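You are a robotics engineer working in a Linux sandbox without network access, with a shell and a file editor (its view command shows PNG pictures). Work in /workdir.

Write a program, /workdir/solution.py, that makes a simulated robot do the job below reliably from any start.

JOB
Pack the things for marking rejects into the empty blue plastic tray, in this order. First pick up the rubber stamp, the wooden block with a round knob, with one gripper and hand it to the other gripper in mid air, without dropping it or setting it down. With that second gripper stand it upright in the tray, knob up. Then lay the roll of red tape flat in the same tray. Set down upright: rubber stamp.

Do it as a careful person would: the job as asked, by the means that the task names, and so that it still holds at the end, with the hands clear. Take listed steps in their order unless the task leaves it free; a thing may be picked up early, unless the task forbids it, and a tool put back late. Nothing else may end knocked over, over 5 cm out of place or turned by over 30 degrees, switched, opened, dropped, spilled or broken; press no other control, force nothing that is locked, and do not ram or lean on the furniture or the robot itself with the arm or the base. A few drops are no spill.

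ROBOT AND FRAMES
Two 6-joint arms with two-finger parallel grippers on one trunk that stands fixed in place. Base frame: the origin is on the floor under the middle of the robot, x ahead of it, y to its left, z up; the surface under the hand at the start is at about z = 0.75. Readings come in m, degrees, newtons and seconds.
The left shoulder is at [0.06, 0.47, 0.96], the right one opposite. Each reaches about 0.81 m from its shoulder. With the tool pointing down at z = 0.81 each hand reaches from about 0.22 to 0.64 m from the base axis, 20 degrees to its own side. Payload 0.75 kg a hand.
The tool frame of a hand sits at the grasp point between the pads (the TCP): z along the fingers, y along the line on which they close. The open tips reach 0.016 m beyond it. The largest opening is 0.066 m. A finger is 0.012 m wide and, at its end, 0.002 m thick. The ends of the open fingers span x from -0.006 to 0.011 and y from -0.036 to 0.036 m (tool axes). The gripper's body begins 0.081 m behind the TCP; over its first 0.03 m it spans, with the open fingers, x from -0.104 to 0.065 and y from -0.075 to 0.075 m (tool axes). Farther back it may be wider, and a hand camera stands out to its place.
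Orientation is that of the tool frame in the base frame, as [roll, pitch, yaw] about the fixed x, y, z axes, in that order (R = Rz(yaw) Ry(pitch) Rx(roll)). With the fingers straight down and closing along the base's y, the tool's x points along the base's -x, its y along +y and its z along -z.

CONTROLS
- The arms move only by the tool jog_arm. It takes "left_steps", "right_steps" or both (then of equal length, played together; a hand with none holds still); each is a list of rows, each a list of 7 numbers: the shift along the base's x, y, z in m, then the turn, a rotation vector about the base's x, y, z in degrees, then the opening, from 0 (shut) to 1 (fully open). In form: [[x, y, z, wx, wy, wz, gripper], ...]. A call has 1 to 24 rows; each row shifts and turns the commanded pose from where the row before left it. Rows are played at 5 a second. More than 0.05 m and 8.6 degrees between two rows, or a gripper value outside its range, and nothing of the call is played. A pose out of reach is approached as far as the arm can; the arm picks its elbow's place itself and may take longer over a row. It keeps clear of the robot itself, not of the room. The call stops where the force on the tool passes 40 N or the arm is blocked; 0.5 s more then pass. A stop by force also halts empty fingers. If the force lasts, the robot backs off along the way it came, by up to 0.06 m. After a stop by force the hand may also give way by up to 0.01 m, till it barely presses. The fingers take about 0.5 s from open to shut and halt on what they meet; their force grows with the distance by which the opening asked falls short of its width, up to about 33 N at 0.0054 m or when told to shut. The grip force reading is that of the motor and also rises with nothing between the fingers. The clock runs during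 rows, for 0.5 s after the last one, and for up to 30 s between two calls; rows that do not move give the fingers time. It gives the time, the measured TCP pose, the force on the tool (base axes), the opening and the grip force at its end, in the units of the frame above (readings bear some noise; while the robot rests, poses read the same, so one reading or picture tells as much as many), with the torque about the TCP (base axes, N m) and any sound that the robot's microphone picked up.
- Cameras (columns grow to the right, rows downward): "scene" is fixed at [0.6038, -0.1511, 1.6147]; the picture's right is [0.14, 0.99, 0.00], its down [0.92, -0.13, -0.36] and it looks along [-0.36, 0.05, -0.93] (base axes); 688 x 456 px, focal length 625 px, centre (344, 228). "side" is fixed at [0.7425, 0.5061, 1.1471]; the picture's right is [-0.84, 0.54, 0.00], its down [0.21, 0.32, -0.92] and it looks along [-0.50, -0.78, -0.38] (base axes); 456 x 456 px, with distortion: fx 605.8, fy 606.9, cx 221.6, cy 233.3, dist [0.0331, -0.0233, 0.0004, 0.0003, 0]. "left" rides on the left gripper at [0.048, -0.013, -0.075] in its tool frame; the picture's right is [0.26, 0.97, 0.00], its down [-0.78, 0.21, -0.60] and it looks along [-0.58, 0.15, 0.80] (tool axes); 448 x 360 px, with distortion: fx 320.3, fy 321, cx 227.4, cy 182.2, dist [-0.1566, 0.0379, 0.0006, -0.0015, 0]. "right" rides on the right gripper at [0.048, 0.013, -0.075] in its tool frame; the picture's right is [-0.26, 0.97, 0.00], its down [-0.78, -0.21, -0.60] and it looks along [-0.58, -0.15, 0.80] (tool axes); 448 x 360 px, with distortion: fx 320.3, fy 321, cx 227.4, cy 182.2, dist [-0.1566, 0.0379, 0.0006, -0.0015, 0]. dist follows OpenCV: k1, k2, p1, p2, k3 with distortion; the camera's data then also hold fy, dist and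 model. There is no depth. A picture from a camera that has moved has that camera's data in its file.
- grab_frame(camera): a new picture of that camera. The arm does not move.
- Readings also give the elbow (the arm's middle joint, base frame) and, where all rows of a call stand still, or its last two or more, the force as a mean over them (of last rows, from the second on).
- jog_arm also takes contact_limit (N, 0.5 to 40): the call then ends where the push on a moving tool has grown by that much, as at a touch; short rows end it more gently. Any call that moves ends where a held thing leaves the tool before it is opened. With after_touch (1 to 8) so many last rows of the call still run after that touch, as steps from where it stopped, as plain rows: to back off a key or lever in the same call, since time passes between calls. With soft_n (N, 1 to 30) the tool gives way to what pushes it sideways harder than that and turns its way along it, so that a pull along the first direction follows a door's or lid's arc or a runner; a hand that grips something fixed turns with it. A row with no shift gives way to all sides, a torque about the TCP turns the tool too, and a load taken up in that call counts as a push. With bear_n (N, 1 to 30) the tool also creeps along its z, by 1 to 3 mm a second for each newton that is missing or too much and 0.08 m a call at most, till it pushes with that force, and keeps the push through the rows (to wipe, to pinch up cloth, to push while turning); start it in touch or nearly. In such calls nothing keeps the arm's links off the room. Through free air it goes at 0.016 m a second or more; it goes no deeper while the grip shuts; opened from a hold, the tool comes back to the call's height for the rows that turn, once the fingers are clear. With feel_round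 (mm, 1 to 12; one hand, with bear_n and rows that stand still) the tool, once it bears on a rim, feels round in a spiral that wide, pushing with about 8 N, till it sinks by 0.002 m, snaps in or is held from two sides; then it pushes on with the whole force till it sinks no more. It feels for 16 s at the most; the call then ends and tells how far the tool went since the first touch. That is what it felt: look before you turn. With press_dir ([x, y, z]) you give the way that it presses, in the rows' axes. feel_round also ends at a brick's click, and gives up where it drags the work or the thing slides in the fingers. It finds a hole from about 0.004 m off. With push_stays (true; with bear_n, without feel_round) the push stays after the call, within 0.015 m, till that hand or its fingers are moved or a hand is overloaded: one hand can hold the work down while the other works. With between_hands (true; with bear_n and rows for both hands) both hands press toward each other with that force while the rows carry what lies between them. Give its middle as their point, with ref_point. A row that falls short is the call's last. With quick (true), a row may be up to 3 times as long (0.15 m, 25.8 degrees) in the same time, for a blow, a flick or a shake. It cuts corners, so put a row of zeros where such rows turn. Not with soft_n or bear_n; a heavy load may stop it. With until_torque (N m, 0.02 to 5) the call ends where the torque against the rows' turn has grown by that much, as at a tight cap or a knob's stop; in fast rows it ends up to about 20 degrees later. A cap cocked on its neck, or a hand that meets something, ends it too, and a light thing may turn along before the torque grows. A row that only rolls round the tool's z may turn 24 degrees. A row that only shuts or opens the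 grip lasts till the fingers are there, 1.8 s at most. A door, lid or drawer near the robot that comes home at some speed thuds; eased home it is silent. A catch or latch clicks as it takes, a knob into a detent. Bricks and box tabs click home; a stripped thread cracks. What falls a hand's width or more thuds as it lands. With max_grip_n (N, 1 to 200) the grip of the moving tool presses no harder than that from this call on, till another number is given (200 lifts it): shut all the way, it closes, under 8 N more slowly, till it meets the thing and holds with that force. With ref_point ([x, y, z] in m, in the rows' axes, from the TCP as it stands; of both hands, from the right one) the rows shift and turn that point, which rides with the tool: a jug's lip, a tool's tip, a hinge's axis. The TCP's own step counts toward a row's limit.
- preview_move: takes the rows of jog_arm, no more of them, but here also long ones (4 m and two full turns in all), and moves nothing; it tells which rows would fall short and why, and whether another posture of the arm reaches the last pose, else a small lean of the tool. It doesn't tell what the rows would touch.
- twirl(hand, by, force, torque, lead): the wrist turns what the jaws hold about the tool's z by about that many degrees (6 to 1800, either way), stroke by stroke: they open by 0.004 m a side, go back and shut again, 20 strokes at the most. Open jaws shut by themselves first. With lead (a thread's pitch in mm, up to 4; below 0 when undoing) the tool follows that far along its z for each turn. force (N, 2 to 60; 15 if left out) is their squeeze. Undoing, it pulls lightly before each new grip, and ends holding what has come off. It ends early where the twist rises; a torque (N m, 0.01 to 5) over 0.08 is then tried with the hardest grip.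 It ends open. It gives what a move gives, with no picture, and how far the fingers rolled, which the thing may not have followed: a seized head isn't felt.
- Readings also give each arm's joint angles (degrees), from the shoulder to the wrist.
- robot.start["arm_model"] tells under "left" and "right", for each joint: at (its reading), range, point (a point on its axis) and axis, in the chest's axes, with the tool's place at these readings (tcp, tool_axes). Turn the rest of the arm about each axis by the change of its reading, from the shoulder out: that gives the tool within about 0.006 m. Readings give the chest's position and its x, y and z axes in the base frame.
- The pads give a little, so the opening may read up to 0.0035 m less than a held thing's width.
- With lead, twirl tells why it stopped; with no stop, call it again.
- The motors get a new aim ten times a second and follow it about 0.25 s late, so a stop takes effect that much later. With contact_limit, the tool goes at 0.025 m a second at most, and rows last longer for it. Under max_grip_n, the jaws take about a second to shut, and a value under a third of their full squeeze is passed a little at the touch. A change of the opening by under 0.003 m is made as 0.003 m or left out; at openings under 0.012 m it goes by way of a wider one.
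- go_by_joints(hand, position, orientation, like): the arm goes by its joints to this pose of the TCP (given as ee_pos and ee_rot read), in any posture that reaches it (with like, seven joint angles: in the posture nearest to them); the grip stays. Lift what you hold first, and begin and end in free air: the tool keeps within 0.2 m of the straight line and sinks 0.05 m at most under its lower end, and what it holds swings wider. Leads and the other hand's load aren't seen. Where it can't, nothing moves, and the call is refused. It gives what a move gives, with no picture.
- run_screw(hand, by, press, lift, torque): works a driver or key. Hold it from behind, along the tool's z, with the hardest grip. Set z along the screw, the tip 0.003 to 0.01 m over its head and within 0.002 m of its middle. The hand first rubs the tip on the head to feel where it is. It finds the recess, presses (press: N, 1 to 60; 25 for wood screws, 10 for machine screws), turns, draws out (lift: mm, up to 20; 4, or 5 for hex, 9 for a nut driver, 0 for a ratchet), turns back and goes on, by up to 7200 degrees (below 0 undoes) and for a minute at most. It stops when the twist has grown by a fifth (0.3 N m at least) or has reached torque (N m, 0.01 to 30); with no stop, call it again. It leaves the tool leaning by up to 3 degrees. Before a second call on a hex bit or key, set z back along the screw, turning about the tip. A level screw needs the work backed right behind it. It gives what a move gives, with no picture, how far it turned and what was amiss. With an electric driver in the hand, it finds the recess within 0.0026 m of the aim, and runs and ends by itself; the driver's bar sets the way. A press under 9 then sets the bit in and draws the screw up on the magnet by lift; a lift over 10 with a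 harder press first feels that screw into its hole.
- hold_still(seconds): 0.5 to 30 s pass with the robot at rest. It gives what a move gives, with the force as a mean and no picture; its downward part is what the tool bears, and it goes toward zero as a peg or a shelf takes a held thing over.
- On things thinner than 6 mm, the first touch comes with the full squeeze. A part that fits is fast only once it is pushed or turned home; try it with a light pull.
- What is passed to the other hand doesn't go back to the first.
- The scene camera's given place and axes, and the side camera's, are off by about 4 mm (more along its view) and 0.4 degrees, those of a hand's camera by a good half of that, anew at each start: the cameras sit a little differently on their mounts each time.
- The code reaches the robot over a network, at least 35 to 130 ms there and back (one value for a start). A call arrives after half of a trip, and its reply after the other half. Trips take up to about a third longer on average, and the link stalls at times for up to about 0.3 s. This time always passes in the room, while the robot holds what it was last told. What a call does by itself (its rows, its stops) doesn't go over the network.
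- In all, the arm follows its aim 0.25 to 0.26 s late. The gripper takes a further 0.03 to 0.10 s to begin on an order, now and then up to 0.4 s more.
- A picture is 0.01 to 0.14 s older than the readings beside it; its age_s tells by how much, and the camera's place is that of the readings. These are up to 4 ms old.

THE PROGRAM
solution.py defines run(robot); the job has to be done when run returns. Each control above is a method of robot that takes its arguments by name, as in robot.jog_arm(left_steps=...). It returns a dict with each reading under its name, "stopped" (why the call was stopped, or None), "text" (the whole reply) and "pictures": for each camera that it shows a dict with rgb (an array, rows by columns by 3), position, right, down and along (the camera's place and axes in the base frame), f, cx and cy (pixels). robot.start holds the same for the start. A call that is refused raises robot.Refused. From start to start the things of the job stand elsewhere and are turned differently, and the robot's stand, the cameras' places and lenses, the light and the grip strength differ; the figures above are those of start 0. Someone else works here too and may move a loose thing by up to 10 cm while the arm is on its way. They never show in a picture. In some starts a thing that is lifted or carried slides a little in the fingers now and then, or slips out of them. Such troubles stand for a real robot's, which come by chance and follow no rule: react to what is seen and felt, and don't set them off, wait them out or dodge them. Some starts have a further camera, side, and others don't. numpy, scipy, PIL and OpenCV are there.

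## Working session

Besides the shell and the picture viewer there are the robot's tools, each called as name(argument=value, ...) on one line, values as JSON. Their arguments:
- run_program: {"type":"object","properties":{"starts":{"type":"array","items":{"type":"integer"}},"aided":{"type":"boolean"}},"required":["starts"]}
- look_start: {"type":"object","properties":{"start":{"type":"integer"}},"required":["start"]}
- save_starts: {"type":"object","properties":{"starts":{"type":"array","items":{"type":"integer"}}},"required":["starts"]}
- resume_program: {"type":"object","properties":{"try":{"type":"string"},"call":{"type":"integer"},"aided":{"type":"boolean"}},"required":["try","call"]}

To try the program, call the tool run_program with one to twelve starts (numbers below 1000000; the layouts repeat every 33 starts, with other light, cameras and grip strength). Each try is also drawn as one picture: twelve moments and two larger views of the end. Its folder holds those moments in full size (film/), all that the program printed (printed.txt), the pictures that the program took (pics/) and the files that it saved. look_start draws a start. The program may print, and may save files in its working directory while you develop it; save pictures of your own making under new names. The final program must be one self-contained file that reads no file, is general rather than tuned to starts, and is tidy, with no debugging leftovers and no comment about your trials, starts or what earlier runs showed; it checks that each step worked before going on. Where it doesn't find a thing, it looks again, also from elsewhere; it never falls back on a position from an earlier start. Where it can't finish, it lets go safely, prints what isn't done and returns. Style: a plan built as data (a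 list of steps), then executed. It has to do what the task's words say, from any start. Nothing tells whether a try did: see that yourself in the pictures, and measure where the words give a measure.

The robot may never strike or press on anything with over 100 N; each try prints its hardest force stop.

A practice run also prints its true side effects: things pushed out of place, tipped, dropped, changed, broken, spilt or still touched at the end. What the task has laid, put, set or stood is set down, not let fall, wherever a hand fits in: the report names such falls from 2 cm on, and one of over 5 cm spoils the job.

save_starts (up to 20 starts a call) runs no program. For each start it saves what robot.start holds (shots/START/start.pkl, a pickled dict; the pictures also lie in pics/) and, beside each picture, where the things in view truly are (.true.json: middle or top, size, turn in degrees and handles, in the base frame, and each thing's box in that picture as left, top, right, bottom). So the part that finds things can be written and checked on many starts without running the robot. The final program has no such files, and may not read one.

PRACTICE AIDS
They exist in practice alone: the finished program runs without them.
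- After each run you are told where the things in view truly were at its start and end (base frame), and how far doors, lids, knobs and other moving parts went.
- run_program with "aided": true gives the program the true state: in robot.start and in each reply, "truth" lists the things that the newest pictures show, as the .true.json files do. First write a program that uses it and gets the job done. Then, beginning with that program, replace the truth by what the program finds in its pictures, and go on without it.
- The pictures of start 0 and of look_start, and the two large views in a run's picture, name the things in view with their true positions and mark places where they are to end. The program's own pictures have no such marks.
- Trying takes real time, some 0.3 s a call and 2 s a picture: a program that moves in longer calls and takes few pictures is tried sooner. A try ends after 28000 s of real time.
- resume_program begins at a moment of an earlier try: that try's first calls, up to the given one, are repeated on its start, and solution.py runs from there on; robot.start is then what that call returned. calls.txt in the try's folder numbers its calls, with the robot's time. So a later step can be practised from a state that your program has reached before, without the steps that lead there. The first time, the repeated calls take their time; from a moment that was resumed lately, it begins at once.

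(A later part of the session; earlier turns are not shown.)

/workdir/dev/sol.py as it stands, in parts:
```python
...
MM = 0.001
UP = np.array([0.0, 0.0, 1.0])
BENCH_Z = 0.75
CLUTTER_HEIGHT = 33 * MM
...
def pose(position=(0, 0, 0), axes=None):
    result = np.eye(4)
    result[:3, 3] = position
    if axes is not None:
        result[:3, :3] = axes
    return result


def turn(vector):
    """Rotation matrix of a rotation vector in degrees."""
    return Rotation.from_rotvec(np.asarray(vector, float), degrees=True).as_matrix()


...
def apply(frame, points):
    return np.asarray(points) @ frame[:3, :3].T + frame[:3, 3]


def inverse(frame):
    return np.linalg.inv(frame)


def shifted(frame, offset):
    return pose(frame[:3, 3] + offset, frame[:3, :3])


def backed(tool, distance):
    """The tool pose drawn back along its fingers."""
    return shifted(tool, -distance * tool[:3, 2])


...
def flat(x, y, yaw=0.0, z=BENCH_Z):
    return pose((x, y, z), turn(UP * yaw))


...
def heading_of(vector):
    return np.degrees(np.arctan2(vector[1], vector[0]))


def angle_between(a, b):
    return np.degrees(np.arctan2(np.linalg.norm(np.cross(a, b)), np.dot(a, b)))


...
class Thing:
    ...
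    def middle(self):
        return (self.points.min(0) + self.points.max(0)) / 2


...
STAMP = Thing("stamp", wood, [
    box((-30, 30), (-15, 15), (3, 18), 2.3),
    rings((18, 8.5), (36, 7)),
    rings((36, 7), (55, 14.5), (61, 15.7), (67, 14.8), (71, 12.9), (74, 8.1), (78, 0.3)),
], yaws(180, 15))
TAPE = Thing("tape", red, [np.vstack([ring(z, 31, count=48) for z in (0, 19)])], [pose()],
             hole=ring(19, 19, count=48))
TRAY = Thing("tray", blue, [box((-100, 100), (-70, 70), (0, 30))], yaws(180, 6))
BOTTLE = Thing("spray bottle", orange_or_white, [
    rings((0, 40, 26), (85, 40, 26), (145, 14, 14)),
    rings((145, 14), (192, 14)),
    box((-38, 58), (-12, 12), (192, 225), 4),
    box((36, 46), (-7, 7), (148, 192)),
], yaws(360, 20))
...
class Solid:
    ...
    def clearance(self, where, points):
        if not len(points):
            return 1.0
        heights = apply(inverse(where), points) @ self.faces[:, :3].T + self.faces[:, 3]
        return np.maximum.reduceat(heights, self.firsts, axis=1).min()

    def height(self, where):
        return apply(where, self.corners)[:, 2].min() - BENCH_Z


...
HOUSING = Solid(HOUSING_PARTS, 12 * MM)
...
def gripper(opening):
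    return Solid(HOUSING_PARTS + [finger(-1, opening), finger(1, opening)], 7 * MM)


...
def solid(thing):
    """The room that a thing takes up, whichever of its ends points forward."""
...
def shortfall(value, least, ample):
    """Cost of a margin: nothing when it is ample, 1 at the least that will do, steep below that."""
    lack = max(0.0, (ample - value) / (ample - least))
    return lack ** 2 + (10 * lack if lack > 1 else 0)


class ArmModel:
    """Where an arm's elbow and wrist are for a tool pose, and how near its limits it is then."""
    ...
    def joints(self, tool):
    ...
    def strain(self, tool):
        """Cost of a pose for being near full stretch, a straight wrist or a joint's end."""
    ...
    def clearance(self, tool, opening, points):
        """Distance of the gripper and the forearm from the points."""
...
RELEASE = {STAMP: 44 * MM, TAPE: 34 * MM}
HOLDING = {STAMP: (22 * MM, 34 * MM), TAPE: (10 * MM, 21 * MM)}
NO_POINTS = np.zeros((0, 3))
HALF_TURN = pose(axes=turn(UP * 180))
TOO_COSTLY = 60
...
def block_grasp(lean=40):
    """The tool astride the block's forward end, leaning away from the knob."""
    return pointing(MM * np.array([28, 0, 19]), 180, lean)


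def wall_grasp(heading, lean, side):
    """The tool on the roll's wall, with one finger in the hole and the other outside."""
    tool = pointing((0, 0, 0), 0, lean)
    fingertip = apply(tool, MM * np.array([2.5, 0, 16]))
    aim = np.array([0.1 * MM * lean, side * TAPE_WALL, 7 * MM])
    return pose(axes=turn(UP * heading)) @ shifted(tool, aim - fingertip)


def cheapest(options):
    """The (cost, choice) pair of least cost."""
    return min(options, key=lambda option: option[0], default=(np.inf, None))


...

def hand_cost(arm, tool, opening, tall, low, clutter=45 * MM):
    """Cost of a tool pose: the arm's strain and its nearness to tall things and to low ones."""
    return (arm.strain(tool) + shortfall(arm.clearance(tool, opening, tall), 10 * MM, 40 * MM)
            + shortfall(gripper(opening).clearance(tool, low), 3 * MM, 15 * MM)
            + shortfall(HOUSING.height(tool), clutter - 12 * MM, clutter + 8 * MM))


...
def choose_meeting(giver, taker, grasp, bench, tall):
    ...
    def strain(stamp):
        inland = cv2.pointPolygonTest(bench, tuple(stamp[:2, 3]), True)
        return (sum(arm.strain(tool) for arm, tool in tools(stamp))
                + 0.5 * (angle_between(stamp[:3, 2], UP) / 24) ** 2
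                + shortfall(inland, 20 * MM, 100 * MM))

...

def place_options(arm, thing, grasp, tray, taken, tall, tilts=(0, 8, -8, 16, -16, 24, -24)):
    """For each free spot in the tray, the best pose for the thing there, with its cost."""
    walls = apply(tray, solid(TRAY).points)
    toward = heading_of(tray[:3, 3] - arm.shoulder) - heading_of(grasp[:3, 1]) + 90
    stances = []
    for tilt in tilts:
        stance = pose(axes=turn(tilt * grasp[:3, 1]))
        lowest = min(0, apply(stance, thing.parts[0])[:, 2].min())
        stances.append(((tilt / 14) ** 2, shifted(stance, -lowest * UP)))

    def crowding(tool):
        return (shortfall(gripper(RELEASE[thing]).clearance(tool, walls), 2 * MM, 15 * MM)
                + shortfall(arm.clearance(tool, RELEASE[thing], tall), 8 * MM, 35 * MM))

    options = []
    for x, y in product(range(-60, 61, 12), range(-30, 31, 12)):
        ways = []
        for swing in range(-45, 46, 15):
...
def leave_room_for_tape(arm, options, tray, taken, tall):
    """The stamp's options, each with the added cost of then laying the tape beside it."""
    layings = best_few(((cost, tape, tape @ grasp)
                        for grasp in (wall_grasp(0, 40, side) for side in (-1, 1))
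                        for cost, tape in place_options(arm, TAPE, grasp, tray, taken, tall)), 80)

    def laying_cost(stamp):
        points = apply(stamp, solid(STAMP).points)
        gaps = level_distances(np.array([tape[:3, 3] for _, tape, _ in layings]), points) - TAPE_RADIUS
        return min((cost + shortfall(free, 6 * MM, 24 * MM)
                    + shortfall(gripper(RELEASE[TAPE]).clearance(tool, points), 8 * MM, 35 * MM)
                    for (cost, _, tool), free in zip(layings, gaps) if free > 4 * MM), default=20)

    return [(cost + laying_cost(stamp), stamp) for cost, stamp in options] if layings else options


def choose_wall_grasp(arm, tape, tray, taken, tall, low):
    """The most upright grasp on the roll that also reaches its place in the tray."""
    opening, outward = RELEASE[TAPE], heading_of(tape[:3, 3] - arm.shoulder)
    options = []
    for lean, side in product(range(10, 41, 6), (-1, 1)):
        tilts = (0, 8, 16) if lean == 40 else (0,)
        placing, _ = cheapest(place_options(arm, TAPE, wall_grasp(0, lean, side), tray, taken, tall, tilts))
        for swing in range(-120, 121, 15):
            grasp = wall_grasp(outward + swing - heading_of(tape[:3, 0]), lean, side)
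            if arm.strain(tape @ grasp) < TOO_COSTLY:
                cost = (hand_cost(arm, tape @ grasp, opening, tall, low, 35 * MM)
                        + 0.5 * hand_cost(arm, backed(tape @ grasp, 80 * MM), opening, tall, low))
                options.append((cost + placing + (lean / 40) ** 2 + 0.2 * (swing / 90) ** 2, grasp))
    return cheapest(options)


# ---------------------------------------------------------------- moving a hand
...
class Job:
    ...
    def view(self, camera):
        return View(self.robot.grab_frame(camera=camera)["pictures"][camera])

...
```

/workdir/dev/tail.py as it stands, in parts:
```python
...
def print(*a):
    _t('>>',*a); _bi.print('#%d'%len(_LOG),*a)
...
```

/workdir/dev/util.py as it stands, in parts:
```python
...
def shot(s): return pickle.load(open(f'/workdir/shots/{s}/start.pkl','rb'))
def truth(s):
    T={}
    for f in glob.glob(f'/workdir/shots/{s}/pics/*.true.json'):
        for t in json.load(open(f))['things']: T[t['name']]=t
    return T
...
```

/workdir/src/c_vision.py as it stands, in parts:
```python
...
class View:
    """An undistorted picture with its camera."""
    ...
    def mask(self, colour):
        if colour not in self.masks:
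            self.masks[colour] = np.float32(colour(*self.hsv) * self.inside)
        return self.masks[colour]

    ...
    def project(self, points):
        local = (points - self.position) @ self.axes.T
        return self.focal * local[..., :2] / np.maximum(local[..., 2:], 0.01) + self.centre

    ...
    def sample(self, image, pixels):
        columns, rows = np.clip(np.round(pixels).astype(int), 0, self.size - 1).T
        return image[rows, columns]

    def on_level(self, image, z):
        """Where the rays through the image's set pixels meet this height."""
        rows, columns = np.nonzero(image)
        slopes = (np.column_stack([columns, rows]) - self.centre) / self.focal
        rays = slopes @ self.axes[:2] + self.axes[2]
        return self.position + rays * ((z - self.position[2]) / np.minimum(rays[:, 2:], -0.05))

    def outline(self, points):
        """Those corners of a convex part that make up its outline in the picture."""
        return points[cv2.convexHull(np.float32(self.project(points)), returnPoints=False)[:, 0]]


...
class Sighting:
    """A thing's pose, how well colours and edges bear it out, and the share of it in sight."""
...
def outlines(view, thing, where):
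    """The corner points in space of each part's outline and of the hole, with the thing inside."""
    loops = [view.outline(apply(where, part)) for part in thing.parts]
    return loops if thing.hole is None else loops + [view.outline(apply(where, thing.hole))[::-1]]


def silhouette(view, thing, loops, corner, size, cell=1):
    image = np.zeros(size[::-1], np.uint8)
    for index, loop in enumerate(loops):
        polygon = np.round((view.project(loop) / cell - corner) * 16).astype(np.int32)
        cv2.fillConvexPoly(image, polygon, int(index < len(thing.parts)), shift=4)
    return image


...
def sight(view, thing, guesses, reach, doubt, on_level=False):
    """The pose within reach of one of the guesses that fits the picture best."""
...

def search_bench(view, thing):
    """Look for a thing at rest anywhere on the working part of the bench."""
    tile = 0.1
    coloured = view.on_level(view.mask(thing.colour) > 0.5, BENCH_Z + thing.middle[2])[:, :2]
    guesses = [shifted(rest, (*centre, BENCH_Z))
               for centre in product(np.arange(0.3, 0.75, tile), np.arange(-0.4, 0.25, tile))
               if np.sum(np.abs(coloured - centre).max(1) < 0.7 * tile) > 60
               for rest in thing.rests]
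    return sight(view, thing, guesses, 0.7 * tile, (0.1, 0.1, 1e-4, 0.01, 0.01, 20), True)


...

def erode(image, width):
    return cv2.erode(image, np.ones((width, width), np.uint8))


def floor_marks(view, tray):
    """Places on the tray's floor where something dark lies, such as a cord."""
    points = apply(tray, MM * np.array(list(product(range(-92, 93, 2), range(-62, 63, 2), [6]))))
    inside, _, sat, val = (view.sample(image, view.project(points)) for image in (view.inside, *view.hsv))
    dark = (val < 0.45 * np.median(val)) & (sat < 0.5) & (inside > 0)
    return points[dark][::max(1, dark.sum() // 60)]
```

```bash
cd /workdir; ls runs runs/006_*; cat runs/006_*/trace.txt | cut -c1-150 | head -150
```

```text
runs:
003_start1
004_start1
005_start1
006_start1

runs/006_start1:
calls.txt
film
film.png
log.pkl
pics
printed.txt
solution.py
trace.txt
>> survey
   #1 l n1 d[-1  1  9] w[-1 -1  0] g1.00 -> [ 326.5  138.6 1045.5] F[ 2 -3 -5] op66.0 
   #2 l n1 d[0 1 4] w[0 0 0] g1.00 -> [ 325.9  139.3 1047.5] F[ 2 -3 -6] op66.0 
   #3 l n10 d[-26 131   2] w[ -6 -15 -40] g1.00 -> [ 300.5  269.4 1061.9] F[ 8 -9  6] op66.0 
   #4 r n1 d[0 0 9] w[ 1 -1  0] g1.00 -> [ 394.4 -216.8  985.5] F[ 3  2 -6] op66.0 
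   #5 r n1 d[0 0 4] w[0 0 0] g1.00 -> [ 394.2 -216.8  987. ] F[ 7  5 -4] op66.0 
   #6 r n1 d[0 0 4] w[0 0 0] g1.00 -> [ 393.7 -217.1  991.5] F[ 9  6 -2] op66.0 
   #7 r n9 d[-114 -113   79] w[  3 -10  30] g1.00 -> [ 283.5 -327.5 1083.1] F[10  8  5] op66.0 
  SEE 0 scene tray @[547  54 750] d[ 46.6 -46.4  -0. ] w[ 0.  -0.  -2.8] c0.91 e0.96 s1.00 ([0.552, 0.042, 0.765], -135.0, 0, [0.75, 0.78])
  SEE 1 scene tape @[ 438 -151  750] d[37.6 48.6  0. ] w[0.  0.  2.1] c0.89 e0.83 s0.97 ([0.443, -0.161, 0.759], -138.0, 0, [0.75, 0.769])
  SEE 2 scene stamp @[ 501 -101  750] d[ 1.  -0.9  0. ] w[ 0.  -0.  15.1] c0.94 e0.90 s0.98 ([0.506, -0.111, 0.789], 0.0, 0, [0.75, 0.828])
  SEE 3 scene spray bottle @[ 595 -210  750] d[-4.6 -9.9 -0. ] w[0.  0.  5.5] c0.58 e0.69 s0.27
>> pick_stamp
  SEE 4 scene tray @[547  54 750] d[ 46.6 -46.4   0. ] w[ 0.  -0.  -2.9] c0.91 e0.96 s1.00 ([0.552, 0.042, 0.765], -135.0, 0, [0.75, 0.78])
  SEE 5 scene stamp @[ 501 -101  750] d[ 0.9 -0.9  0. ] w[ 0.  -0.  15.1] c0.95 e0.90 s0.98 ([0.506, -0.111, 0.789], 0.0, 0, [0.75, 0.828])
   #10 r n16 d[ 143  226 -220] w[ 10 -43 -29] g1.00 -> [ 420.4 -108.4  861.2] F[ -6 -13   5] op66.0 
  SEE 6 scene stamp @[ 501 -101  750] d[ 0.9 -0.9  0. ] w[ 0.  -0.  15.1] c0.96 e0.90 s0.98 ([0.506, -0.111, 0.789], 0.0, 0, [0.75, 0.828])
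  SEE 7 right stamp @[ 521 -130  753] d[ 19.9 -28.7   2.6] w[-3.7 -1.6 -1.1] c0.92 e0.93 s0.77 ([0.506, -0.111, 0.789], 0.0, 0, [0.75, 0.828])
   #13 r n9 d[ 56 -15 -20] w[-3 -1 -1] g1.00 -> [ 475.1 -121.9  841.8] F[-11 -12   5] op66.0 
  SEE 8 right stamp @[ 520 -128  750] d[-0.4  1.3 -2.2] w[ 0.1 -0.  -0.1] c0.81 e0.92 s0.47 ([0.506, -0.111, 0.789], 0.0, 0, [0.75, 0.828])
   #15 r n5 d[ 22  -1 -16] w[0 0 0] g1.00 -> [ 497.  -123.   824.5] F[-10 -11   6] op66.0 
  SEE 9 right stamp @[ 521 -127  750] d[ 0.3  1.2 -0.2] w[-0.   0.1  0.1] c0.66 e0.89 s0.52 ([0.506, -0.111, 0.789], 0.0, 0, [0.75, 0.828])
   #17 r n5 d[ 21   0 -13] w[0 0 0] g1.00 -> [ 517.9 -122.9  812.1] F[-11 -11   6] op66.0 
  SEE 10 right stamp @[ 521 -126  749] d[ 0.4  0.9 -0.8] w[0.1 0.2 0. ] c0.60 e0.74 s0.50 ([0.506, -0.111, 0.789], 0.0, 0, [0.75, 0.828])
   #19 r n3 d[0 0 0] w[0 0 0] g0.00 -> [ 518.7 -123.   811.7] F[-10 -10   6] op27.4  left_mean force: [3.36, -3.43, 0.24] right_mean force: [-10.24, -
   #20 r n1 d[ 2  2 12] w[ 1 -1  0] g0.00 -> [ 518.6 -122.9  811.6] F[-6 -7 -2] op27.4 
   #21 r n1 d[1 1 5] w[0 0 0] g0.00 -> [ 519.3 -122.2  812.4] F[-6 -7 -3] op27.4 
   #22 r n1 d[1 1 5] w[0 0 0] g0.00 -> [ 519.9 -121.9  813.1] F[-1  0 -7] op27.4 
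   #23 r n1 d[1 1 5] w[0 0 0] g0.00 -> [ 520.  -121.3  814.2] F[ 3  3 -9] op27.4 
   #24 r n9 d[-1 -2 62] w[0 0 0] g0.00 -> [ 520.2 -119.3  876.2] F[  0  -1 -10] op27.4 
  SEE 11 right stamp @[ 523 -122  814] d[-0.3  0.8  0.2] w[ 2.   0.5 -0.6] c0.60 e0.65 s0.50 ([0.509, -0.108, 0.855], 0.0, 2, [0.816, 0.895])
>> hand_over
  SEE 12 right stamp @[ 525 -122  813] d[ 2.  -0.2 -0.2] w[-0.1 -1.3  0.7] c0.60 e0.65 s0.51 ([0.509, -0.108, 0.856], 0.0, 2, [0.816, 0.895])
   #27 r n12 d[-61  -2   6] w[-12  33  44] g0.00 -> [ 459.  -120.7  890.9] F[-6 -4 -7] op27.4 
   #28 r n12 d[-60  -2  -3] w[ 30 -15  45] g0.00 -> [ 405.2 -119.9  908.4] F[2 1 5] op27.4 
   #29 r n2 d[ -6  -3 -20] w[-2  0  0] g0.00 -> [ 399.7 -123.   890.2] F[4 1 5] op27.4 
  SEE 13 right stamp @[ 400 -122  827] d[ 0.1 -2.  -0.1] w[-1.  -0.5 -0.4] c0.70 e0.68 s0.48 ([0.396, -0.127, 0.865], 87.0, 2, [0.825, 0.905])
   #31 l n3 d[0 0 0] w[0 0 0] g0.85 -> [ 299.   270.6 1061.7] F[ 5 -6  4] op56.1  left_mean force: [4.83, -5.19, 3.46] right_mean force: [3.84, 0.24, 
   #32 l n16 d[ 102 -306 -148] w[-22 -13 -49] g0.85 -> [398.9 -30.4 910.9] F[-13  15   0] op56.1 
  SEE 14 left stamp @[ 396 -119  831] d[-4.1  2.9  4. ] w[-2.  2. -1.] c0.92 e0.87 s0.94 ([0.395, -0.127, 0.863], 87.0, 2, [0.823, 0.904])
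   #34 l n6 d[  1 -23 -22] w[-2  2 -1] g0.85 -> [399.6 -52.8 888.2] F[-13  15   1] op56.1 
  SEE 15 left stamp @[ 397 -121  829] d[ 0.6 -2.3 -1.6] w[-0.2  0.1 -0.4] c0.94 e0.91 s0.94 ([0.395, -0.127, 0.862], 87.0, 2, [0.822, 0.903])
   #36 l n6 d[  0 -23 -23] w[0 0 0] g0.85 -> [399.4 -74.8 865. ] F[-13  17   3] op56.1 
  SEE 16 left stamp @[ 397 -122  828] d[-0.  -0.4 -1. ] w[-0.3  0.1 -0.1] c0.96 e0.91 s0.94 ([0.394, -0.127, 0.862], 87.0, 3, [0.821, 0.902])
   #38 l n5 d[ -1 -18 -19] w[0 0 0] g0.85 -> [399.1 -93.3 845.7] F[-14  18   4] op56.1 
  SEE 17 left stamp @[ 397 -122  827] d[-0.  -0.2 -1.1] w[-0.4  0.   0. ] c0.95 e0.92 s0.94 ([0.394, -0.128, 0.862], 87.0, 3, [0.821, 0.902])
   #40 l n3 d[0 0 0] w[0 0 0] g0.00 -> [399.2 -93.8 845.4] F[-15  19   3] op29.0  left_mean force: [-14.7, 18.55, 2.57] right_mean force: [0.78, -0.65
   #41 r n3 d[0 0 0] w[0 0 0] g0.67 -> [ 397.6 -124.3  885.8] F[-6 -2  2] op44.6  left_mean force: [-13.06, 16.74, 2.4] right_mean force: [-4.82, -1.7
   #42 r n1 d[ 1  1 10] w[ 1 -1  0] g0.67 -> [ 397.1 -124.4  885.4] F[-3  0 -5] op44.6 
   #43 r n1 d[1 0 4] w[0 0 0] g0.67 -> [ 397.1 -124.4  885.5] F[ 2  1 -7] op44.6 
   #44 r n1 d[1 0 4] w[0 0 0] g0.67 -> [ 397.5 -123.9  886.8] F[ 2  2 -8] op44.6 
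   #45 r n1 d[1 0 4] w[0 0 0] g0.67 -> [ 398.3 -123.4  891.6] F[ 6  3 -8] op44.6 
   #46 r n2 d[ -1 -13   3] w[0 1 0] g0.67 -> [ 400.1 -133.6  898.5] F[14  8 -7] op44.6 
   #47 r n1 d[-3 -3 -4] w[0 1 0] g0.67 -> [ 398.  -136.6  897.7] F[11  7 -6] op44.6 
   #48 r n8 d[ -1 -45  32] w[0 0 0] g0.67 -> [ 397.1 -180.1  928.9] F[14  7 -7] op44.6 
   #49 r n15 d[-117 -150  141] w[-40  25 -58] g0.67 -> [ 281.1 -330.6 1073.8] F[ 2  0 -9] op44.6 
>> put_in_tray
  SEE 18 scene tray @[547  54 750] d[ 46.6 -46.5  -0. ] w[ 0.  -0.  -2.8] c0.91 e0.96 s1.00 ([0.552, 0.042, 0.765], -135.0, 0, [0.75, 0.78])
  SEE 19 left stamp @[ 396 -123  826] d[-0.2  0.5 -0.4] w[ 0.3 -0.1  0.2] c0.91 e0.91 s0.97 ([0.394, -0.129, 0.86], 87.0, 2, [0.82, 0.901])
   #52 l n1 d[ 1 -2 14] w[-1 -1  0] g0.00 -> [398.3 -95.7 844.5] F[ 6 -8 -2] op29.0 
   #53 l n1 d[ 1 -1  6] w[0 0 0] g0.00 -> [398.  -94.9 844.2] F[ 3 -2 -4] op29.0 
   #54 l n1 d[ 1 -1  6] w[0 0 0] g0.00 -> [399.  -95.7 846.7] F[-5  6 -6] op29.0 
   #55 l n15 d[136 174  38] w[ 3 -1 36] g0.00 -> [534.9  73.4 888. ] F[ 14 -10  -6] op29.0 
  SEE 20 scene tray @[547  53 750] d[ 46.8 -46.5   0. ] w[-0.   0.  -2.9] c0.76 e0.91 s0.93 ([0.552, 0.042, 0.765], -135.0, 0, [0.75, 0.78])
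  SEE 21 left stamp @[550  51 869] d[0.2 0.3 1. ] w[0.9 0.5 0.2] c0.56 e0.53 s0.99 ([0.55, 0.042, 0.904], 123.0, 3, [0.865, 0.944])
  SEE 22 left tray @[550  47 753] d[ 3.4 -6.7  3.1] w[-1.5  0.6  1.2] c0.56 e0.95 s0.15 ([0.552, 0.042, 0.765], -135.0, 0, [0.75, 0.78])
   #59 l n7 d[ 18 -20 -33] w[-3  1  1] g0.00 -> [552.5  56.  875.6] F[-13  10   4] op29.0 
   #60 l n5 d[  1  -2 -21] w[1 1 0] g0.00 -> [554.1  52.9 856.1] F[-9  6  4] op29.0 
  SEE 23 left tray @[551  47 753] d[ 0.7 -0.1  0. ] w[0.1 0.1 0. ] c0.59 e0.94 s0.17 ([0.552, 0.042, 0.765], -135.0, 0, [0.75, 0.78])
   #62 l n6 d[ 13 -19 -27] w[0 0 0] g0.00 -> [567.8  36.2 827.6] F[-19  13   3] op29.0 
   #63 l n1 d[-1 -2  1] w[0 0 0] g0.00 -> [566.4  34.2 828.7] F[-19  14   2] op29.0 
  SEE 24 left stamp @[583  10 810] d[ 1.6 -1.6 -0.4] w[-0.4  0.1 -0.2] c0.51 e0.55 s0.97 ([0.582, 0.004, 0.846], 124.0, 1, [0.806, 0.885])
   #65 l n2 d[ -2   0 -19] w[0 0 0] g0.00 -> [566.4  31.6 815.8] F[ 4 -2  4] op29.0 
   #66 l n1 d[-2  2 -6] w[0 1 0] g0.00 -> [563.4  32.  809.1] F[ 4 -3  5] op29.0 
   #67 l n2 d[  1   2 -16] w[0 0 0] g0.00 -> [562.2  33.7 792.2] F[ 2 -1  3] op29.0 
   #68 l n2 d[ 0  0 -3] w[0 0 0] g0.00 -> [562.   34.1 788.2] F[-2  0  5] op29.0 
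   #69 l n2 d[ 0  0 -3] w[0 0 0] g0.00 -> [562.   34.3 785.7] F[-2  2  5] op29.0 
   #70 l n2 d[ 0  0 -3] w[0 0 0] g0.00 -> [561.2  34.9 779.9] F[-10   7   5] op29.0 
   #71 l n2 d[ 0  0 -3] w[0 0 0] g0.00 -> [561.2  35.3 776.4] F[-11   7   6] op29.0 
   #72 l n2 d[ 0  0 -3] w[0 0 0] g0.00 -> [561.4  35.1 775.3] F[-12   7   7] op29.0 
   #73 l n2 d[ 0  0 -3] w[0 0 0] g0.00 -> [562.1  34.6 775.1] F[-12   8   8] op29.0 
>> touch True [-2.3  0.6  0.5]
  SEE 25 left stamp @[579  10 756] d[-0.1 -0.  -0.2] w[0.1 0.  0.5] c0.54 e0.69 s0.84 ([0.577, 0.004, 0.792], 124.0, 1, [0.752, 0.832])
   #75 l n3 d[0 0 0] w[0 0 0] g0.67 -> [561.8  34.4 775.2] F[-3  1  0] op43.9  left_mean force: [-3.47, 1.52, 0.52] right_mean force: [2.58, 1.78, -0.
   #76 l n1 d[ 3 -2 14] w[-1 -1  0] g0.67 -> [562.7  35.5 775.3] F[-6  4  2] op43.9 
   #77 l n1 d[ 1 -1  6] w[0 0 0] g0.67 -> [563.   35.1 775.9] F[-9  5  0] op43.9 
   #78 l n1 d[ 1 -1  6] w[0 0 0] g0.67 -> [563.7  34.9 776.5] F[ 2  1 -4] op43.9 
   #79 l n1 d[ 1 -1  6] w[0 0 0] g0.67 -> [564.8  35.  777.7] F[ 7 -5 -7] op43.9 
   #80 l n2 d[-8  8  9] w[0 1 0] g0.67 -> [556.3  38.9 787.7] F[ 18 -13  -9] op43.9 
   #81 l n8 d[-20  31  41] w[0 0 0] g0.67 -> [539.7  67.7 832.2] F[ 15 -11  -8] op43.9 
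   #82 l n1 d[-4  2 -4] w[0 0 0] g0.67 -> [534.9  69.9 828.5] F[ 17 -11  -7] op43.9 
   #83 l n17 d[-235  200  222] w[21 17 14] g0.67 -> [ 306.4  268.7 1067.8] F[ 1 -1 -8] op43.9 
   #84 l n1 d[ -6   1 -18] w[0 1 0] g0.67 -> [ 301.2  269.  1056.5] F[10 -8  5] op43.9 
  SEE 26 scene tray @[547  54 750] d[ 46.7 -46.5   0. ] w[ 0.   0.  -2.9] c0.81 e0.96 s0.99 ([0.552, 0.042, 0.765], -135.0, 0, [0.75, 0.78])
  SEE 27 scene stamp @[572  15 750] d[-28.3  14.9   0. ] w[ 0.  -0.   3.9] c0.88 e0.90 s0.97 ([0.577, 0.004, 0.791], 124.0, 0, [0.752, 0.83])
>> spot [-48.   6.] [-45.  10.]
>> pick
  SEE 28 scene tape @[ 438 -151  750] d[37.7 48.6  0. ] w[0.  0.  2.1] c0.89 e0.84 s0.98 ([0.443, -0.161, 0.759], -138.0, 0, [0.75, 0.769])
  SEE 29 scene tray @[547  54 750] d[ 46.7 -46.5   0. ] w[ 0.   0.  -2.9] c0.81 e0.96 s0.99 ([0.552, 0.042, 0.765], -135.0, 0, [0.75, 0.78])
   #87 r n3 d[0 0 0] w[0 0 0] g1.00 -> [ 280.6 -331.  1080.2] F[3 2 2] op66.0  left_mean force: [5.12, -4.23, 1.13] right_mean force: [2.51, 1.83, 0.7
   #88 r n15 d[  92  192 -240] w[ 12 -28 -20] g1.00 -> [ 368.4 -145.   838.8] F[ -5 -12   5] op66.0 
  SEE 30 scene tape @[ 438 -151  750] d[37.7 48.6  0. ] w[0.  0.  2.2] c0.89 e0.86 s0.98 ([0.443, -0.161, 0.759], -138.0, 0, [0.75, 0.769])
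  SEE 31 right tape @[ 460 -177  751] d[ 22.8 -25.8   1.3] w[-3.8 -2.1 -0.3] c0.94 e0.82 s0.96 ([0.443, -0.161, 0.759], -138.0, 0, [0.75, 0.769])
   #91 r n8 d[ 50 -11 -31] w[-3 -2  0] g1.00 -> [ 418.8 -154.5  808.1] F[-8 -8  7] op66.0 
   #92 r n3 d[0 0 0] w[0 0 0] g0.52 -> [ 419.6 -153.4  808.5] F[-5 -3  6] op34.0  left_mean force: [3.87, -3.18, 0.01] right_mean force: [-4.4, -4.06,
  SEE 32 right tape @[ 460 -176  750] d[-0.2  1.5 -1.2] w[-0.  -0.6  0.2] c0.93 e0.83 s0.94 ([0.443, -0.161, 0.759], -138.0, 0, [0.75, 0.769])
   #94 r n5 d[ 15   0 -21] w[0 0 0] g0.52 -> [ 433.1 -155.   788.2] F[-10 -10   9] op34.3 
   #95 r n1 d[ 1  2 -1] w[0 0 0] g0.52 -> [ 434.2 -153.9  787. ] F[-10 -10   6] op34.0 
  SEE 33 right tape @[ 460 -174  750] d[-0.1  1.5 -0.2] w[ 0.3 -0.1  0. ] c0.91 e0.82 s0.91 ([0.443, -0.161, 0.759], -138.0, 0, [0.75, 0.769])
   #97 r n5 d[ 17   3 -18] w[1 0 0] g0.52 -> [ 452.  -147.9  772.9] F[-8 -8 11] op34.0 
   #98 r n1 d[-1 -3 -4] w[0 0 0] g0.52 -> [ 453.9 -147.3  772.2] F[-3 -2 10] op34.0 
   #99 r n1 d[-3 -3 -3] w[0 1 0] g0.52 -> [ 454.1 -147.4  771.9] F[ 5  8 10] op33.7 
   #100 r n1 d[-3 -3 -3] w[0 1 0] g0.52 -> [ 453.1 -148.8  771.5] F[10  8  7] op33.0 
   #101 r n1 d[-2 -2 -3] w[ 0  0 -1] g0.52 -> [ 453.2 -149.1  771.8] F[13 12  8] op33.3 
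   #102 r n1 d[-2 -1 -3] w[0 0 0] g0.52 -> [ 452.7 -149.7  771.9] F[16 15  9] op33.0 
  SEE 34 right tape @[ 460 -175  751] d[-0.3 -0.4  1. ] w[ 0.3 -1.2  0.2] c0.91 e0.81 s0.89 ([0.442, -0.162, 0.76], -138.0, 1, [0.75, 0.77])
   #104 r n1 d[-3 -1 -2] w[ 0 -1  0] g0.52 -> [ 451.8 -150.6  772.5] F[17 15 11] op33.0 
   #105 r n1 d[-2  0 -3] w[0 0 0] g0.52 -> [ 450.7 -151.6  772.6] F[13 10 15] op33.3 
   #106 r n1 d[-1  1 -3] w[0 0 0] g0.52 -> [ 450.8 -151.4  772.7] F[10  6 19] op33.7 
   #107 r n1 d[-1  0 -3] w[0 0 0] g0.52 -> [ 450.6 -151.3  772.5] F[ 6  6 22] op34.0 
   #108 r n1 d[ 0  0 -3] w[0 0 0] g0.52 -> [ 450.1 -151.2  771.7] F[ 2 -1 24] op33.7 
   #109 r n3 d[0 0 0] w[0 0 0] g0.00 -> [ 452.5 -154.8  771. ] F[ 4 -2 24] op19.5  left_mean force: [2.81, -2.47, 0.03] right_mean force: [4.17, -1.17
   #110 r n1 d[ 2  3 10] w[ 1 -1  0] g0.00 -> [ 452.3 -154.8  770.9] F[ 8  2 15] op19.5 
   #111 r n1 d[1 1 4] w[0 0 0] g0.00 -> [ 452.2 -154.7  770.8] F[11  7 11] op19.5 
   #112 r n1 d[1 1 4] w[0 0 0] g0.00 -> [ 452.  -154.7  770.9] F[14  8  8] op19.5 
   #113 r n1 d[1 1 4] w[0 0 0] g0.00 -> [ 451.3 -155.2  770.7] F[12  7  2] op19.1 
   #114 r n1 d[1 1 4] w[0 0 0] g0.00 -> [ 450.3 -154.7  771.3] F[14  7 -1] op19.1 
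   #115 r n1 d[1 1 4] w[0 0 0] g0.00 -> [ 449.4 -154.3  771.4] F[11  8 -1] op18.8 
   #116 r n1 d[1 1 4] w[0 0 0] g0.00 -> [ 448.3 -153.8  771.7] F[12 12 -5] op18.2 
   #117 r n9 d[ 4 -1 64] w[-1 -1  1] g0.00 -> [ 445.3 -154.   823.5] F[ 4  5 -9] op14.5 
   #118 r n2 d[ 7 -1 13] w[ 0 -1  0] g0.00 -> [ 450.1 -156.4  833.2] F[  0   1 -10] op14.5 
  SEE 35 right tape @[ 463 -179  812] d[ 3.4  0.5 -0.2] w[  1.  -14.3   0.9] c0.89 e0.71 s0.90 ([0.444, -0.167, 0.822], -124.0, 14, [0.802, 0.842])
>> put_in_tray
  SEE 36 scene tray @[547  54 750] d[ 46.7 -46.5   0. ] w[ 0.   0.  -2.9] c0.81 e0.96 s0.99 ([0.552, 0.042, 0.765], -135.0, 0, [0.75, 0.78])
  SEE 37 right tape @[ 463 -179  813] d[0.6 0.3 0.9] w[ 0.1 -0.1 -0. ] c0.89 e0.71 s0.90 ([0.445, -0.167, 0.824], -124.0, 14, [0.804, 0.844])
   #122 r n14 d[ 17 191  64] w[-2 11 52] g0.00 -> [470.7  37.9 911. ] F[-19 -20  -2] op14.5 
  SEE 38 scene tray @[547  54 750] d[ 46.8 -46.5   0. ] w[ 0.  -0.  -2.9] c0.69 e0.81 s0.97 ([0.552, 0.042, 0.765], -135.0, 0, [0.75, 0.78])
  SEE 39 right tape @[493  32 887] d[ 0.1 -0.9 -0.3] w[ 0.1 -0.1  0.1] c0.80 e0.74 s0.90 ([0.487, 0.034, 0.906], -75.0, 10, [0.889, 0.922])
  SEE 40 right tray @[555  36 737] d[  8.2 -18.  -13.1] w[-2.  -1.6  2.2] c0.43 e0.46 s0.17 ([0.552, 0.042, 0.765], -135.0, 0, [0.75, 0.78])
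   #126 r n9 d[ 11   1 -62] w[-4 -3  3] g0.00 -> [483.2  38.1 849.1] F[-18 -20   2] op14.5 
  SEE 41 right tray @[555  36 737] d[-0.2  0.3  0.4] w[-0.1  0.  -0.2] c0.32 e0.34 s0.26 ([0.552, 0.042, 0.765], -135.0, 0, [0.75, 0.78])
   #128 r n6 d[  8  18 -29] w[0 0 0] g0.00 -> [492.3  55.5 819.6] F[-22 -25   1] op14.5 
  SEE 42 right tape @[516  49 796] d[ 0.5  0.4 -0.7] w[ 0.1 -0.9 -0.1] c0.75 e0.65 s0.91 ([0.509, 0.052, 0.815], -73.0, 7, [0.801, 0.83])
   #130 r n2 d[  0  -2 -18] w[0 1 0] g0.00 -> [491.9  55.3 804.6] F[-9 -9  4] op14.5 
   #131 r n1 d[ 0 -1 -3] w[0 0 0] g0.00 -> [491.3  54.9 801. ] F[-6 -7  4] op14.5 
   #132 r n2 d[  1  -1 -17] w[0 0 0] g0.00 -> [492.   53.5 784.8] F[-4 -4  4] op14.5 
   #133 r n2 d[ 0  0 -3] w[0 0 0] g0.00 -> [492.3  53.6 781.9] F[-5 -5  6] op14.5 
   #134 r n2 d[ 0  0 -3] w[0 0 0] g0.00 -> [492.2  53.5 778.4] F[-5 -5  4] op14.5 
   #135 r n2 d[ 0  0 -3] w[0 0 0] g0.00 -> [492.   53.2 774.9] F[-8 -7  6] op14.5 
   #136 r n2 d[ 0  0 -3] w[0 0 0] g0.00 -> [491.9  53.3 772.6] F[-7 -7  6] op14.5 
```

View /workdir/runs/005_start1/film.png

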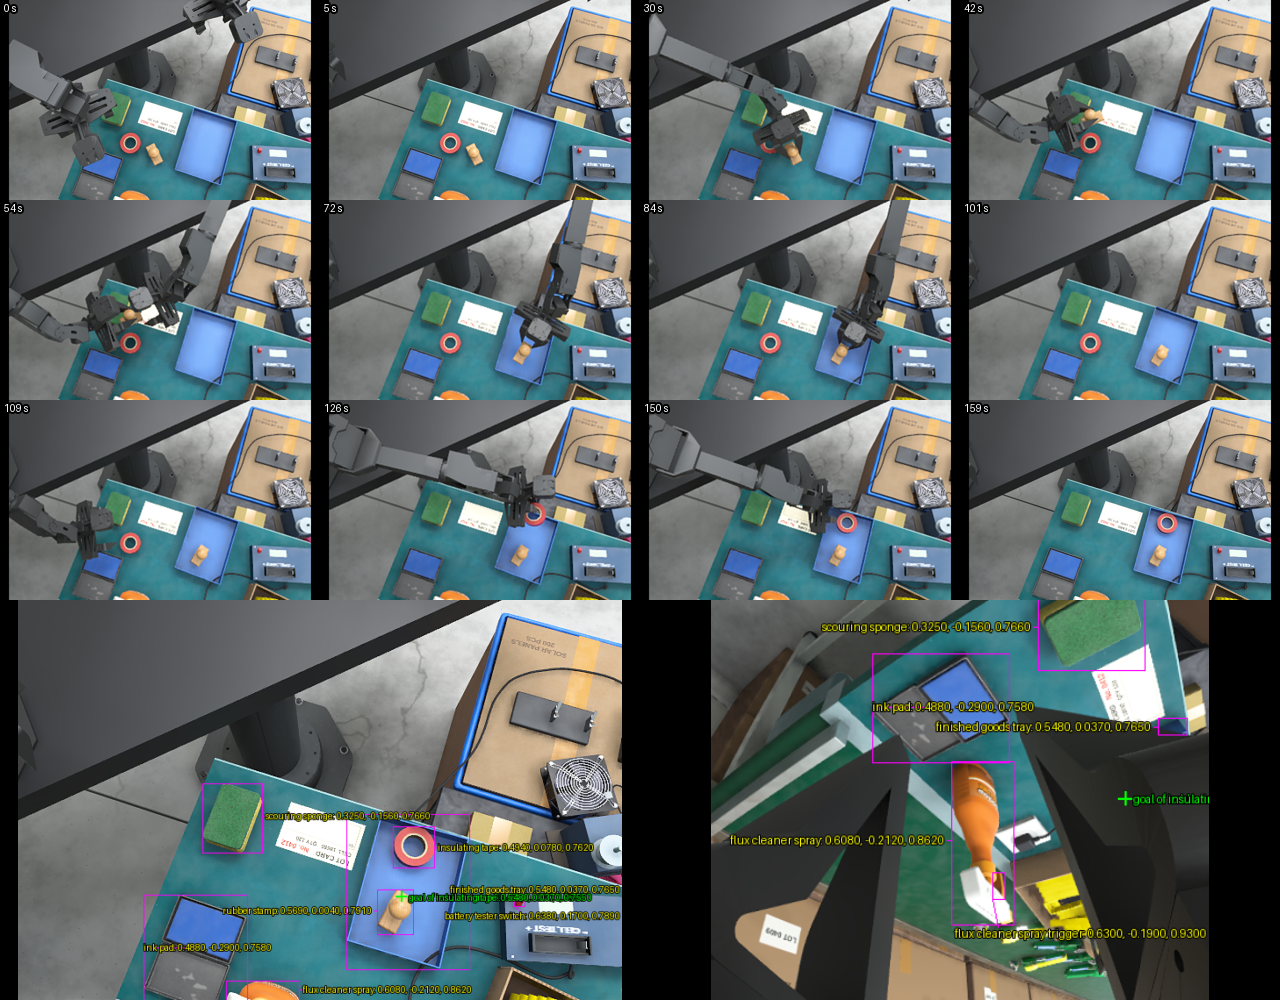

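```bash
cd /workdir; cp -r src src_v2; python - <<'E'
import re
p='src/c_vision.py'; s=open(p).read()
a=s.index('def search_bench'); b=s.index('def floor_marks')
s=s[:a]+'''def erode(image, width):
    return cv2.erode(image, np.ones((width, width), np.uint8))


def mat_outline(view):
    """The outline of the bench's mat, as far as this picture shows it."""
    points = view.on_level(erode(np.uint8(view.mask(teal) > 0.5), 7), BENCH_Z)
    return cv2.convexHull(np.float32(points[:, :2])) if len(points) else np.zeros((3, 1, 2), np.float32)


def inland(outline, point):
    """How far a point lies within an outline."""
    return cv2.pointPolygonTest(outline, (float(point[0]), float(point[1])), True)


def search_bench(view, thing):
    """Look for a thing at rest anywhere on the working part of the bench."""
    tile = 0.1
    coloured = view.on_level(view.mask(thing.colour) > 0.5, BENCH_Z + thing.middle[2])[:, :2]
    guesses = [shifted(rest, (*centre, BENCH_Z))
               for centre in product(np.arange(0.3, 0.75, tile), np.arange(-0.4, 0.25, tile))
               if np.sum(np.abs(coloured - centre).max(1) < 0.7 * tile) > 60
               for rest in thing.rests]
    found = sight(view, thing, guesses, 0.7 * tile, (0.1, 0.1, 1e-4, 0.01, 0.01, 20), True)
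    return found if inland(mat_outline(view), found.pose[:3, 3]) > -15 * MM else Sighting(pose())


class Bench:
    """The bench's top as a picture shows it: its outline, places on it and the clutter among them."""

    def __init__(self, view, places):
        self.outline = mat_outline(view)
        bare = np.uint8(np.maximum(view.mask(teal), view.mask(white)) > 0.5)
        for thing, where in places.items():
            loops = outlines(view, thing, where)[:len(thing.parts)]
            bare |= 1 - erode(1 - silhouette(view, thing, loops, np.zeros(2), view.size), 13)
        cluttered = erode(np.uint8(view.inside) & (1 - bare), 5)
        self.spots = np.array([(x, y, BENCH_Z) for x in np.arange(0.2, 0.75, 0.012)
                               for y in np.arange(-0.45, 0.25, 0.012) if inland(self.outline, (x, y)) > 0])
        covered = view.sample(cluttered, view.project(self.spots + CLUTTER_HEIGHT / 2 * UP)) > 0
        self.clutter = self.spots[covered] + CLUTTER_HEIGHT * UP


'''+s[b:]
open(p,'w').write(s)

p='src/e_grasps.py'; s=open(p).read()
s=s.replace('''        inland = cv2.pointPolygonTest(bench, tuple(stamp[:2, 3]), True)
''','').replace("shortfall(inland, 20 * MM, 100 * MM))","shortfall(inland(bench.outline, stamp[:3, 3]), 20 * MM, 100 * MM))")
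s=s.replace('''def hand_cost(arm, tool, opening, tall, low, clutter=45 * MM):''','''def hand_cost(arm, tool, opening, tall, low):''')
s=s.replace('''            + shortfall(HOUSING.height(tool), clutter - 12 * MM, clutter + 8 * MM))''','''            + shortfall(HOUSING.height(tool), CLUTTER_HEIGHT, CLUTTER_HEIGHT + 20 * MM))''')
s=s.replace('''def place_options(arm, thing, grasp, tray, taken, tall, tilts=(0, 8, -8, 16, -16, 24, -24)):
    """For each free spot in the tray, the best pose for the thing there, with its cost."""
    walls = apply(tray, solid(TRAY).points)
    toward = heading_of(tray[:3, 3] - arm.shoulder) - heading_of(grasp[:3, 1]) + 90
    stances = []
    for tilt in tilts:
        stance = pose(axes=turn(tilt * grasp[:3, 1]))
        lowest = min(0, apply(stance, thing.parts[0])[:, 2].min())
        stances.append(((tilt / 14) ** 2, shifted(stance, -lowest * UP)))
''','''def place_options(arm, thing, grasp, tray, taken, tall):
    """For each free spot in the tray, the best pose for the thing there, with its cost."""
    walls = apply(tray, solid(TRAY).points)
    toward = heading_of(tray[:3, 3] - arm.shoulder) - heading_of(grasp[:3, 1]) + 90
    stances = []
    for tilt in TILTS[thing]:
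        stance = pose(axes=turn(tilt * grasp[:3, 1]))
        lowest = min(0, apply(stance, thing.parts[0])[:, 2].min())
        stances.append((3 * (tilt / min(TILTS[thing])) ** 2, shifted(stance, -lowest * UP)))
''')
s=s.replace('''NO_POINTS =''','''TILTS = {STAMP: range(-24, 25, 8), TAPE: range(-32, 17, 8)}
NO_POINTS =''')
s=s.replace("for grasp in (wall_grasp(0, 40, side) for side in (-1, 1))","for grasp in (wall_grasp(0, 25, side) for side in (-1, 1))")
a=s.index('def choose_wall_grasp')
s=s[:a]+'''def choose_wall_grasp(arm, tape, tray, taken, tall, low):
    """The most upright grasp on the roll that also reaches its place in the tray."""
    opening, outward = RELEASE[TAPE], heading_of(tape[:3, 3] - arm.shoulder)
    options = []
    for lean, side in product((10, 17, 24, 31), (-1, 1)):
        placing, _ = cheapest(place_options(arm, TAPE, wall_grasp(0, lean, side), tray, taken, tall))
        for swing in range(-120, 121, 15):
            grasp = wall_grasp(outward + swing - heading_of(tape[:3, 0]), lean, side)
            if arm.strain(tape @ grasp) < TOO_COSTLY:
                cost = (hand_cost(arm, tape @ grasp, opening, tall, low)
                        + 0.5 * hand_cost(arm, backed(tape @ grasp, 80 * MM), opening, tall, low))
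                options.append((cost + placing + (lean / 28) ** 4 + 0.2 * (swing / 90) ** 2, grasp))
    return cheapest(options)


'''
open(p,'w').write(s)
E
cat > dev/t_plan.py <<'E'
from util import *
from sol import *
import time,sys
d=shot(0); R=ArmModel(d['arm_model']['right'],np.array(d['chest position'])); Lf=ArmModel(d['arm_model']['left'],np.array(d['chest position']))
def P(T,n,dy=0): t=T[n]; return flat(*t['centre'][:2],t['yaw']+dy)
def lean(t): return angle_between(t[:3,2],-UP)
def slack(a,t): return 1e3*(a.upper+a.fore-np.linalg.norm(a.joints(t)[1]-a.shoulder))
def vis(cam,tool,th,where):
    pts=apply(where,solid(th).points[::7]); G=gripper(.02); n=0
    for p in pts:
        u=(cam-p)/np.linalg.norm(cam-p); n+=G.clearance(tool,p+np.outer(np.arange(.005,.35,.008),u))>0
    return n/len(pts)
for s in eval(sys.argv[1]):
    t0=time.time()
    T=truth(s); st=P(T,'rubber stamp'); tp=P(T,'insulating tape'); tr=P(T,'finished goods tray',90); bo=shifted(P(T,'flux cleaner spray',180),(-.006,-.006,0))
    v=View(shot(s)['pictures']['scene']); bench=Bench(v,{})
    tall=apply(bo,solid(BOTTLE).points); low=np.vstack([apply(tr,solid(TRAY).points),apply(tp,solid(TAPE).points)])
    c,p=cheapest(leave_room_for_tape(R,place_options(Lf,STAMP,block_grasp(),tr,NO_POINTS,tall),tr,NO_POINTS,tall)); u=apply(inverse(tr),p[:3,3])*1e3
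    h=shifted(p,.075*UP)
    line='%2d put c%.1f %3.0f %3.0f t%.0f w%2.0f s%2.0f v%.1f'%(s,c,u[0],u[1],angle_between(p[:3,2],UP),1e3*gripper(.044).clearance(p@block_grasp(),apply(tr,solid(TRAY).points)),slack(Lf,p@block_grasp()),vis(v.position,h@block_grasp(),STAMP,h))
    sp=apply(p,solid(STAMP).points); tall2=np.vstack([tall,sp])
    c,g=choose_wall_grasp(R,tp,tr,sp,tall2,apply(tr,solid(TRAY).points)); tool=tp@g
    c2,q=cheapest(place_options(R,TAPE,g,tr,sp,tall2)); u=apply(inverse(tr),q[:3,3])*1e3
    h=shifted(q,.075*UP)
    line+=' |tape c%.1f l%.0f c%.1f %3.0f %3.0f t%2.0f w%2.0f st%2.0f s%2.0f v%.1f'%(c,lean(tool),c2,u[0],u[1],angle_between(q[:3,2],UP),1e3*gripper(.034).clearance(q@g,apply(tr,solid(TRAY).points)),1e3*gripper(.034).clearance(q@g,sp),slack(R,q@g),vis(v.position,h@g,TAPE,h))
    print(line,'%.0fs'%(time.time()-t0),flush=True)
E
dev/build.sh lib; cd dev; export OMP_NUM_THREADS=1 OPENBLAS_NUM_THREADS=1; (python t_plan.py 'range(0,17)' > p1.txt 2>&1 & python t_plan.py 'range(17,33)' > p2.txt 2>&1; wait); cat p1.txt p2.txt
```

```text
 0 put c0.3  48  18 t0 w18 s57 v1.0 |tape c0.4 l17 c0.3 -36  -6 t 8 w14 st36 s41 v0.4 6s
 1 put c1.1  48  18 t0 w18 s54 v0.9 |tape c1.5 l24 c0.9 -24 -18 t16 w13 st51 s47 v0.9 6s
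 2 put c0.5 -48 -18 t0 w16 s66 v0.5 |tape c0.9 l24 c0.4  36   6 t 8 w15 st34 s35 v0.1 7s
 3 put c0.3  48  18 t0 w18 s57 v1.0 |tape c0.4 l17 c0.3 -36  -6 t 8 w14 st36 s41 v0.5 7s
 4 put c0.9 -12  30 t0 w 9 s67 v0.1 |tape c0.2 l10 c0.2  48 -18 t 0 w13 st37 s49 v0.0 6s
 5 put c0.4  48  18 t0 w18 s88 v0.9 |tape c0.3 l17 c0.2 -36  -6 t 8 w14 st42 s52 v0.5 6s
 6 put c0.2  48  18 t0 w18 s56 v1.0 |tape c0.8 l24 c0.1 -36  -6 t 0 w13 st33 s85 v0.1 6s
 7 put c0.3  48  18 t0 w18 s57 v0.9 |tape c0.4 l17 c0.3 -36  -6 t 8 w14 st36 s41 v0.5 6s
 8 put c0.3  48  18 t0 w18 s77 v0.9 |tape c0.2 l10 c0.2 -36  -6 t 8 w13 st36 s60 v0.7 6s
 9 put c0.4 -48  -6 t0 w20 s38 v0.9 |tape c0.2 l10 c0.2  36   6 t 8 w17 st33 s48 v0.3 6s
10 put c1.4  48  18 t0 w18 s76 v0.3 |tape c1.8 l24 c1.3 -48 -18 t16 w14 st29 s34 v0.6 6s
11 put c0.3  48 -18 t0 w12 s67 v1.0 |tape c0.3 l10 c0.2 -36  -6 t 8 w22 st54 s43 v0.2 6s
12 put c0.2 -48  -6 t0 w17 s82 v1.0 |tape c0.3 l10 c0.3  36   6 t 8 w16 st30 s45 v0.4 6s
13 put c0.2  48  18 t0 w18 s56 v0.8 |tape c0.6 l10 c0.2 -24 -18 t 0 w23 st33 s44 v0.1 6s
14 put c0.4 -48  -6 t0 w18 s68 v0.9 |tape c0.9 l24 c0.4  36   6 t 8 w18 st37 s37 v0.7 6s
15 put c1.2  48   6 t0 w13 s45 v0.7 |tape c1.7 l24 c1.1 -36 -18 t16 w12 st58 s38 v0.5 6s
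16 put c1.6 -12  30 t0 w11 s63 v0.5 |tape c1.6 l24 c1.1  36 -18 t16 w13 st34 s43 v0.8 6s
17 put c1.1  48  18 t0 w18 s54 v0.8 |tape c1.5 l24 c0.9 -24 -18 t16 w13 st51 s47 v0.2 6s
18 put c0.3  48  18 t0 w18 s57 v0.9 |tape c0.4 l17 c0.3 -36  -6 t 8 w14 st36 s41 v0.0 6s
19 put c0.3  48  18 t0 w18 s67 v0.9 |tape c0.4 l17 c0.3 -36  -6 t 8 w13 st43 s43 v0.2 6s
20 put c0.2  48  18 t0 w18 s56 v0.9 |tape c0.2 l10 c0.2 -24 -18 t 0 w23 st33 s44 v0.2 6s
21 put c0.8  24 -30 t8 w11 s46 v0.9 |tape c0.5 l17 c0.4 -48  18 t 8 w20 st30 s43 v0.0 6s
22 put c0.3 -48   6 t0 w15 s80 v0.9 |tape c0.5 l17 c0.4  36  18 t 8 w16 st38 s45 v0.5 6s
23 put c0.2 -48 -18 t0 w20 s66 v1.0 |tape c0.2 l17 c0.0  36   6 t 0 w14 st35 s58 v0.1 6s
24 put c0.2  48  18 t0 w18 s56 v0.4 |tape c0.2 l10 c0.2 -24 -18 t 0 w23 st33 s44 v0.0 6s
25 put c0.4  48  18 t0 w18 s70 v0.9 |tape c0.5 l17 c0.4 -36 -18 t 8 w14 st46 s46 v0.5 6s
26 put c0.8 -12  30 t0 w11 s68 v1.0 |tape c0.5 l17 c0.4  48 -18 t 8 w16 st37 s49 v0.3 6s
27 put c1.1  48  18 t0 w18 s54 v0.9 |tape c1.5 l24 c0.9 -24 -18 t16 w13 st51 s47 v0.8 6s
28 put c2.7 -48  -6 t0 w14 s87 v0.9 |tape c3.1 l17 c2.9  36  18 t24 w10 st54 s25 v0.8 6s
29 put c0.4  48   6 t0 w18 s71 v1.0 |tape c0.6 l17 c0.5 -36 -18 t 8 w14 st37 s38 v0.5 6s
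30 put c0.6 -48  -6 t0 w15 s66 v0.9 |tape c1.0 l24 c0.5  36  18 t 8 w12 st45 s40 v0.8 6s
31 put c1.1  48  18 t0 w18 s54 v1.0 |tape c1.5 l24 c0.9 -24 -18 t16 w13 st51 s47 v0.8 6s
32 put c0.2 -48  -6 t0 w13 s48 v1.0 |tape c0.1 l10 c0.1  36   6 t 0 w14 st34 s43 v0.4 6s
```

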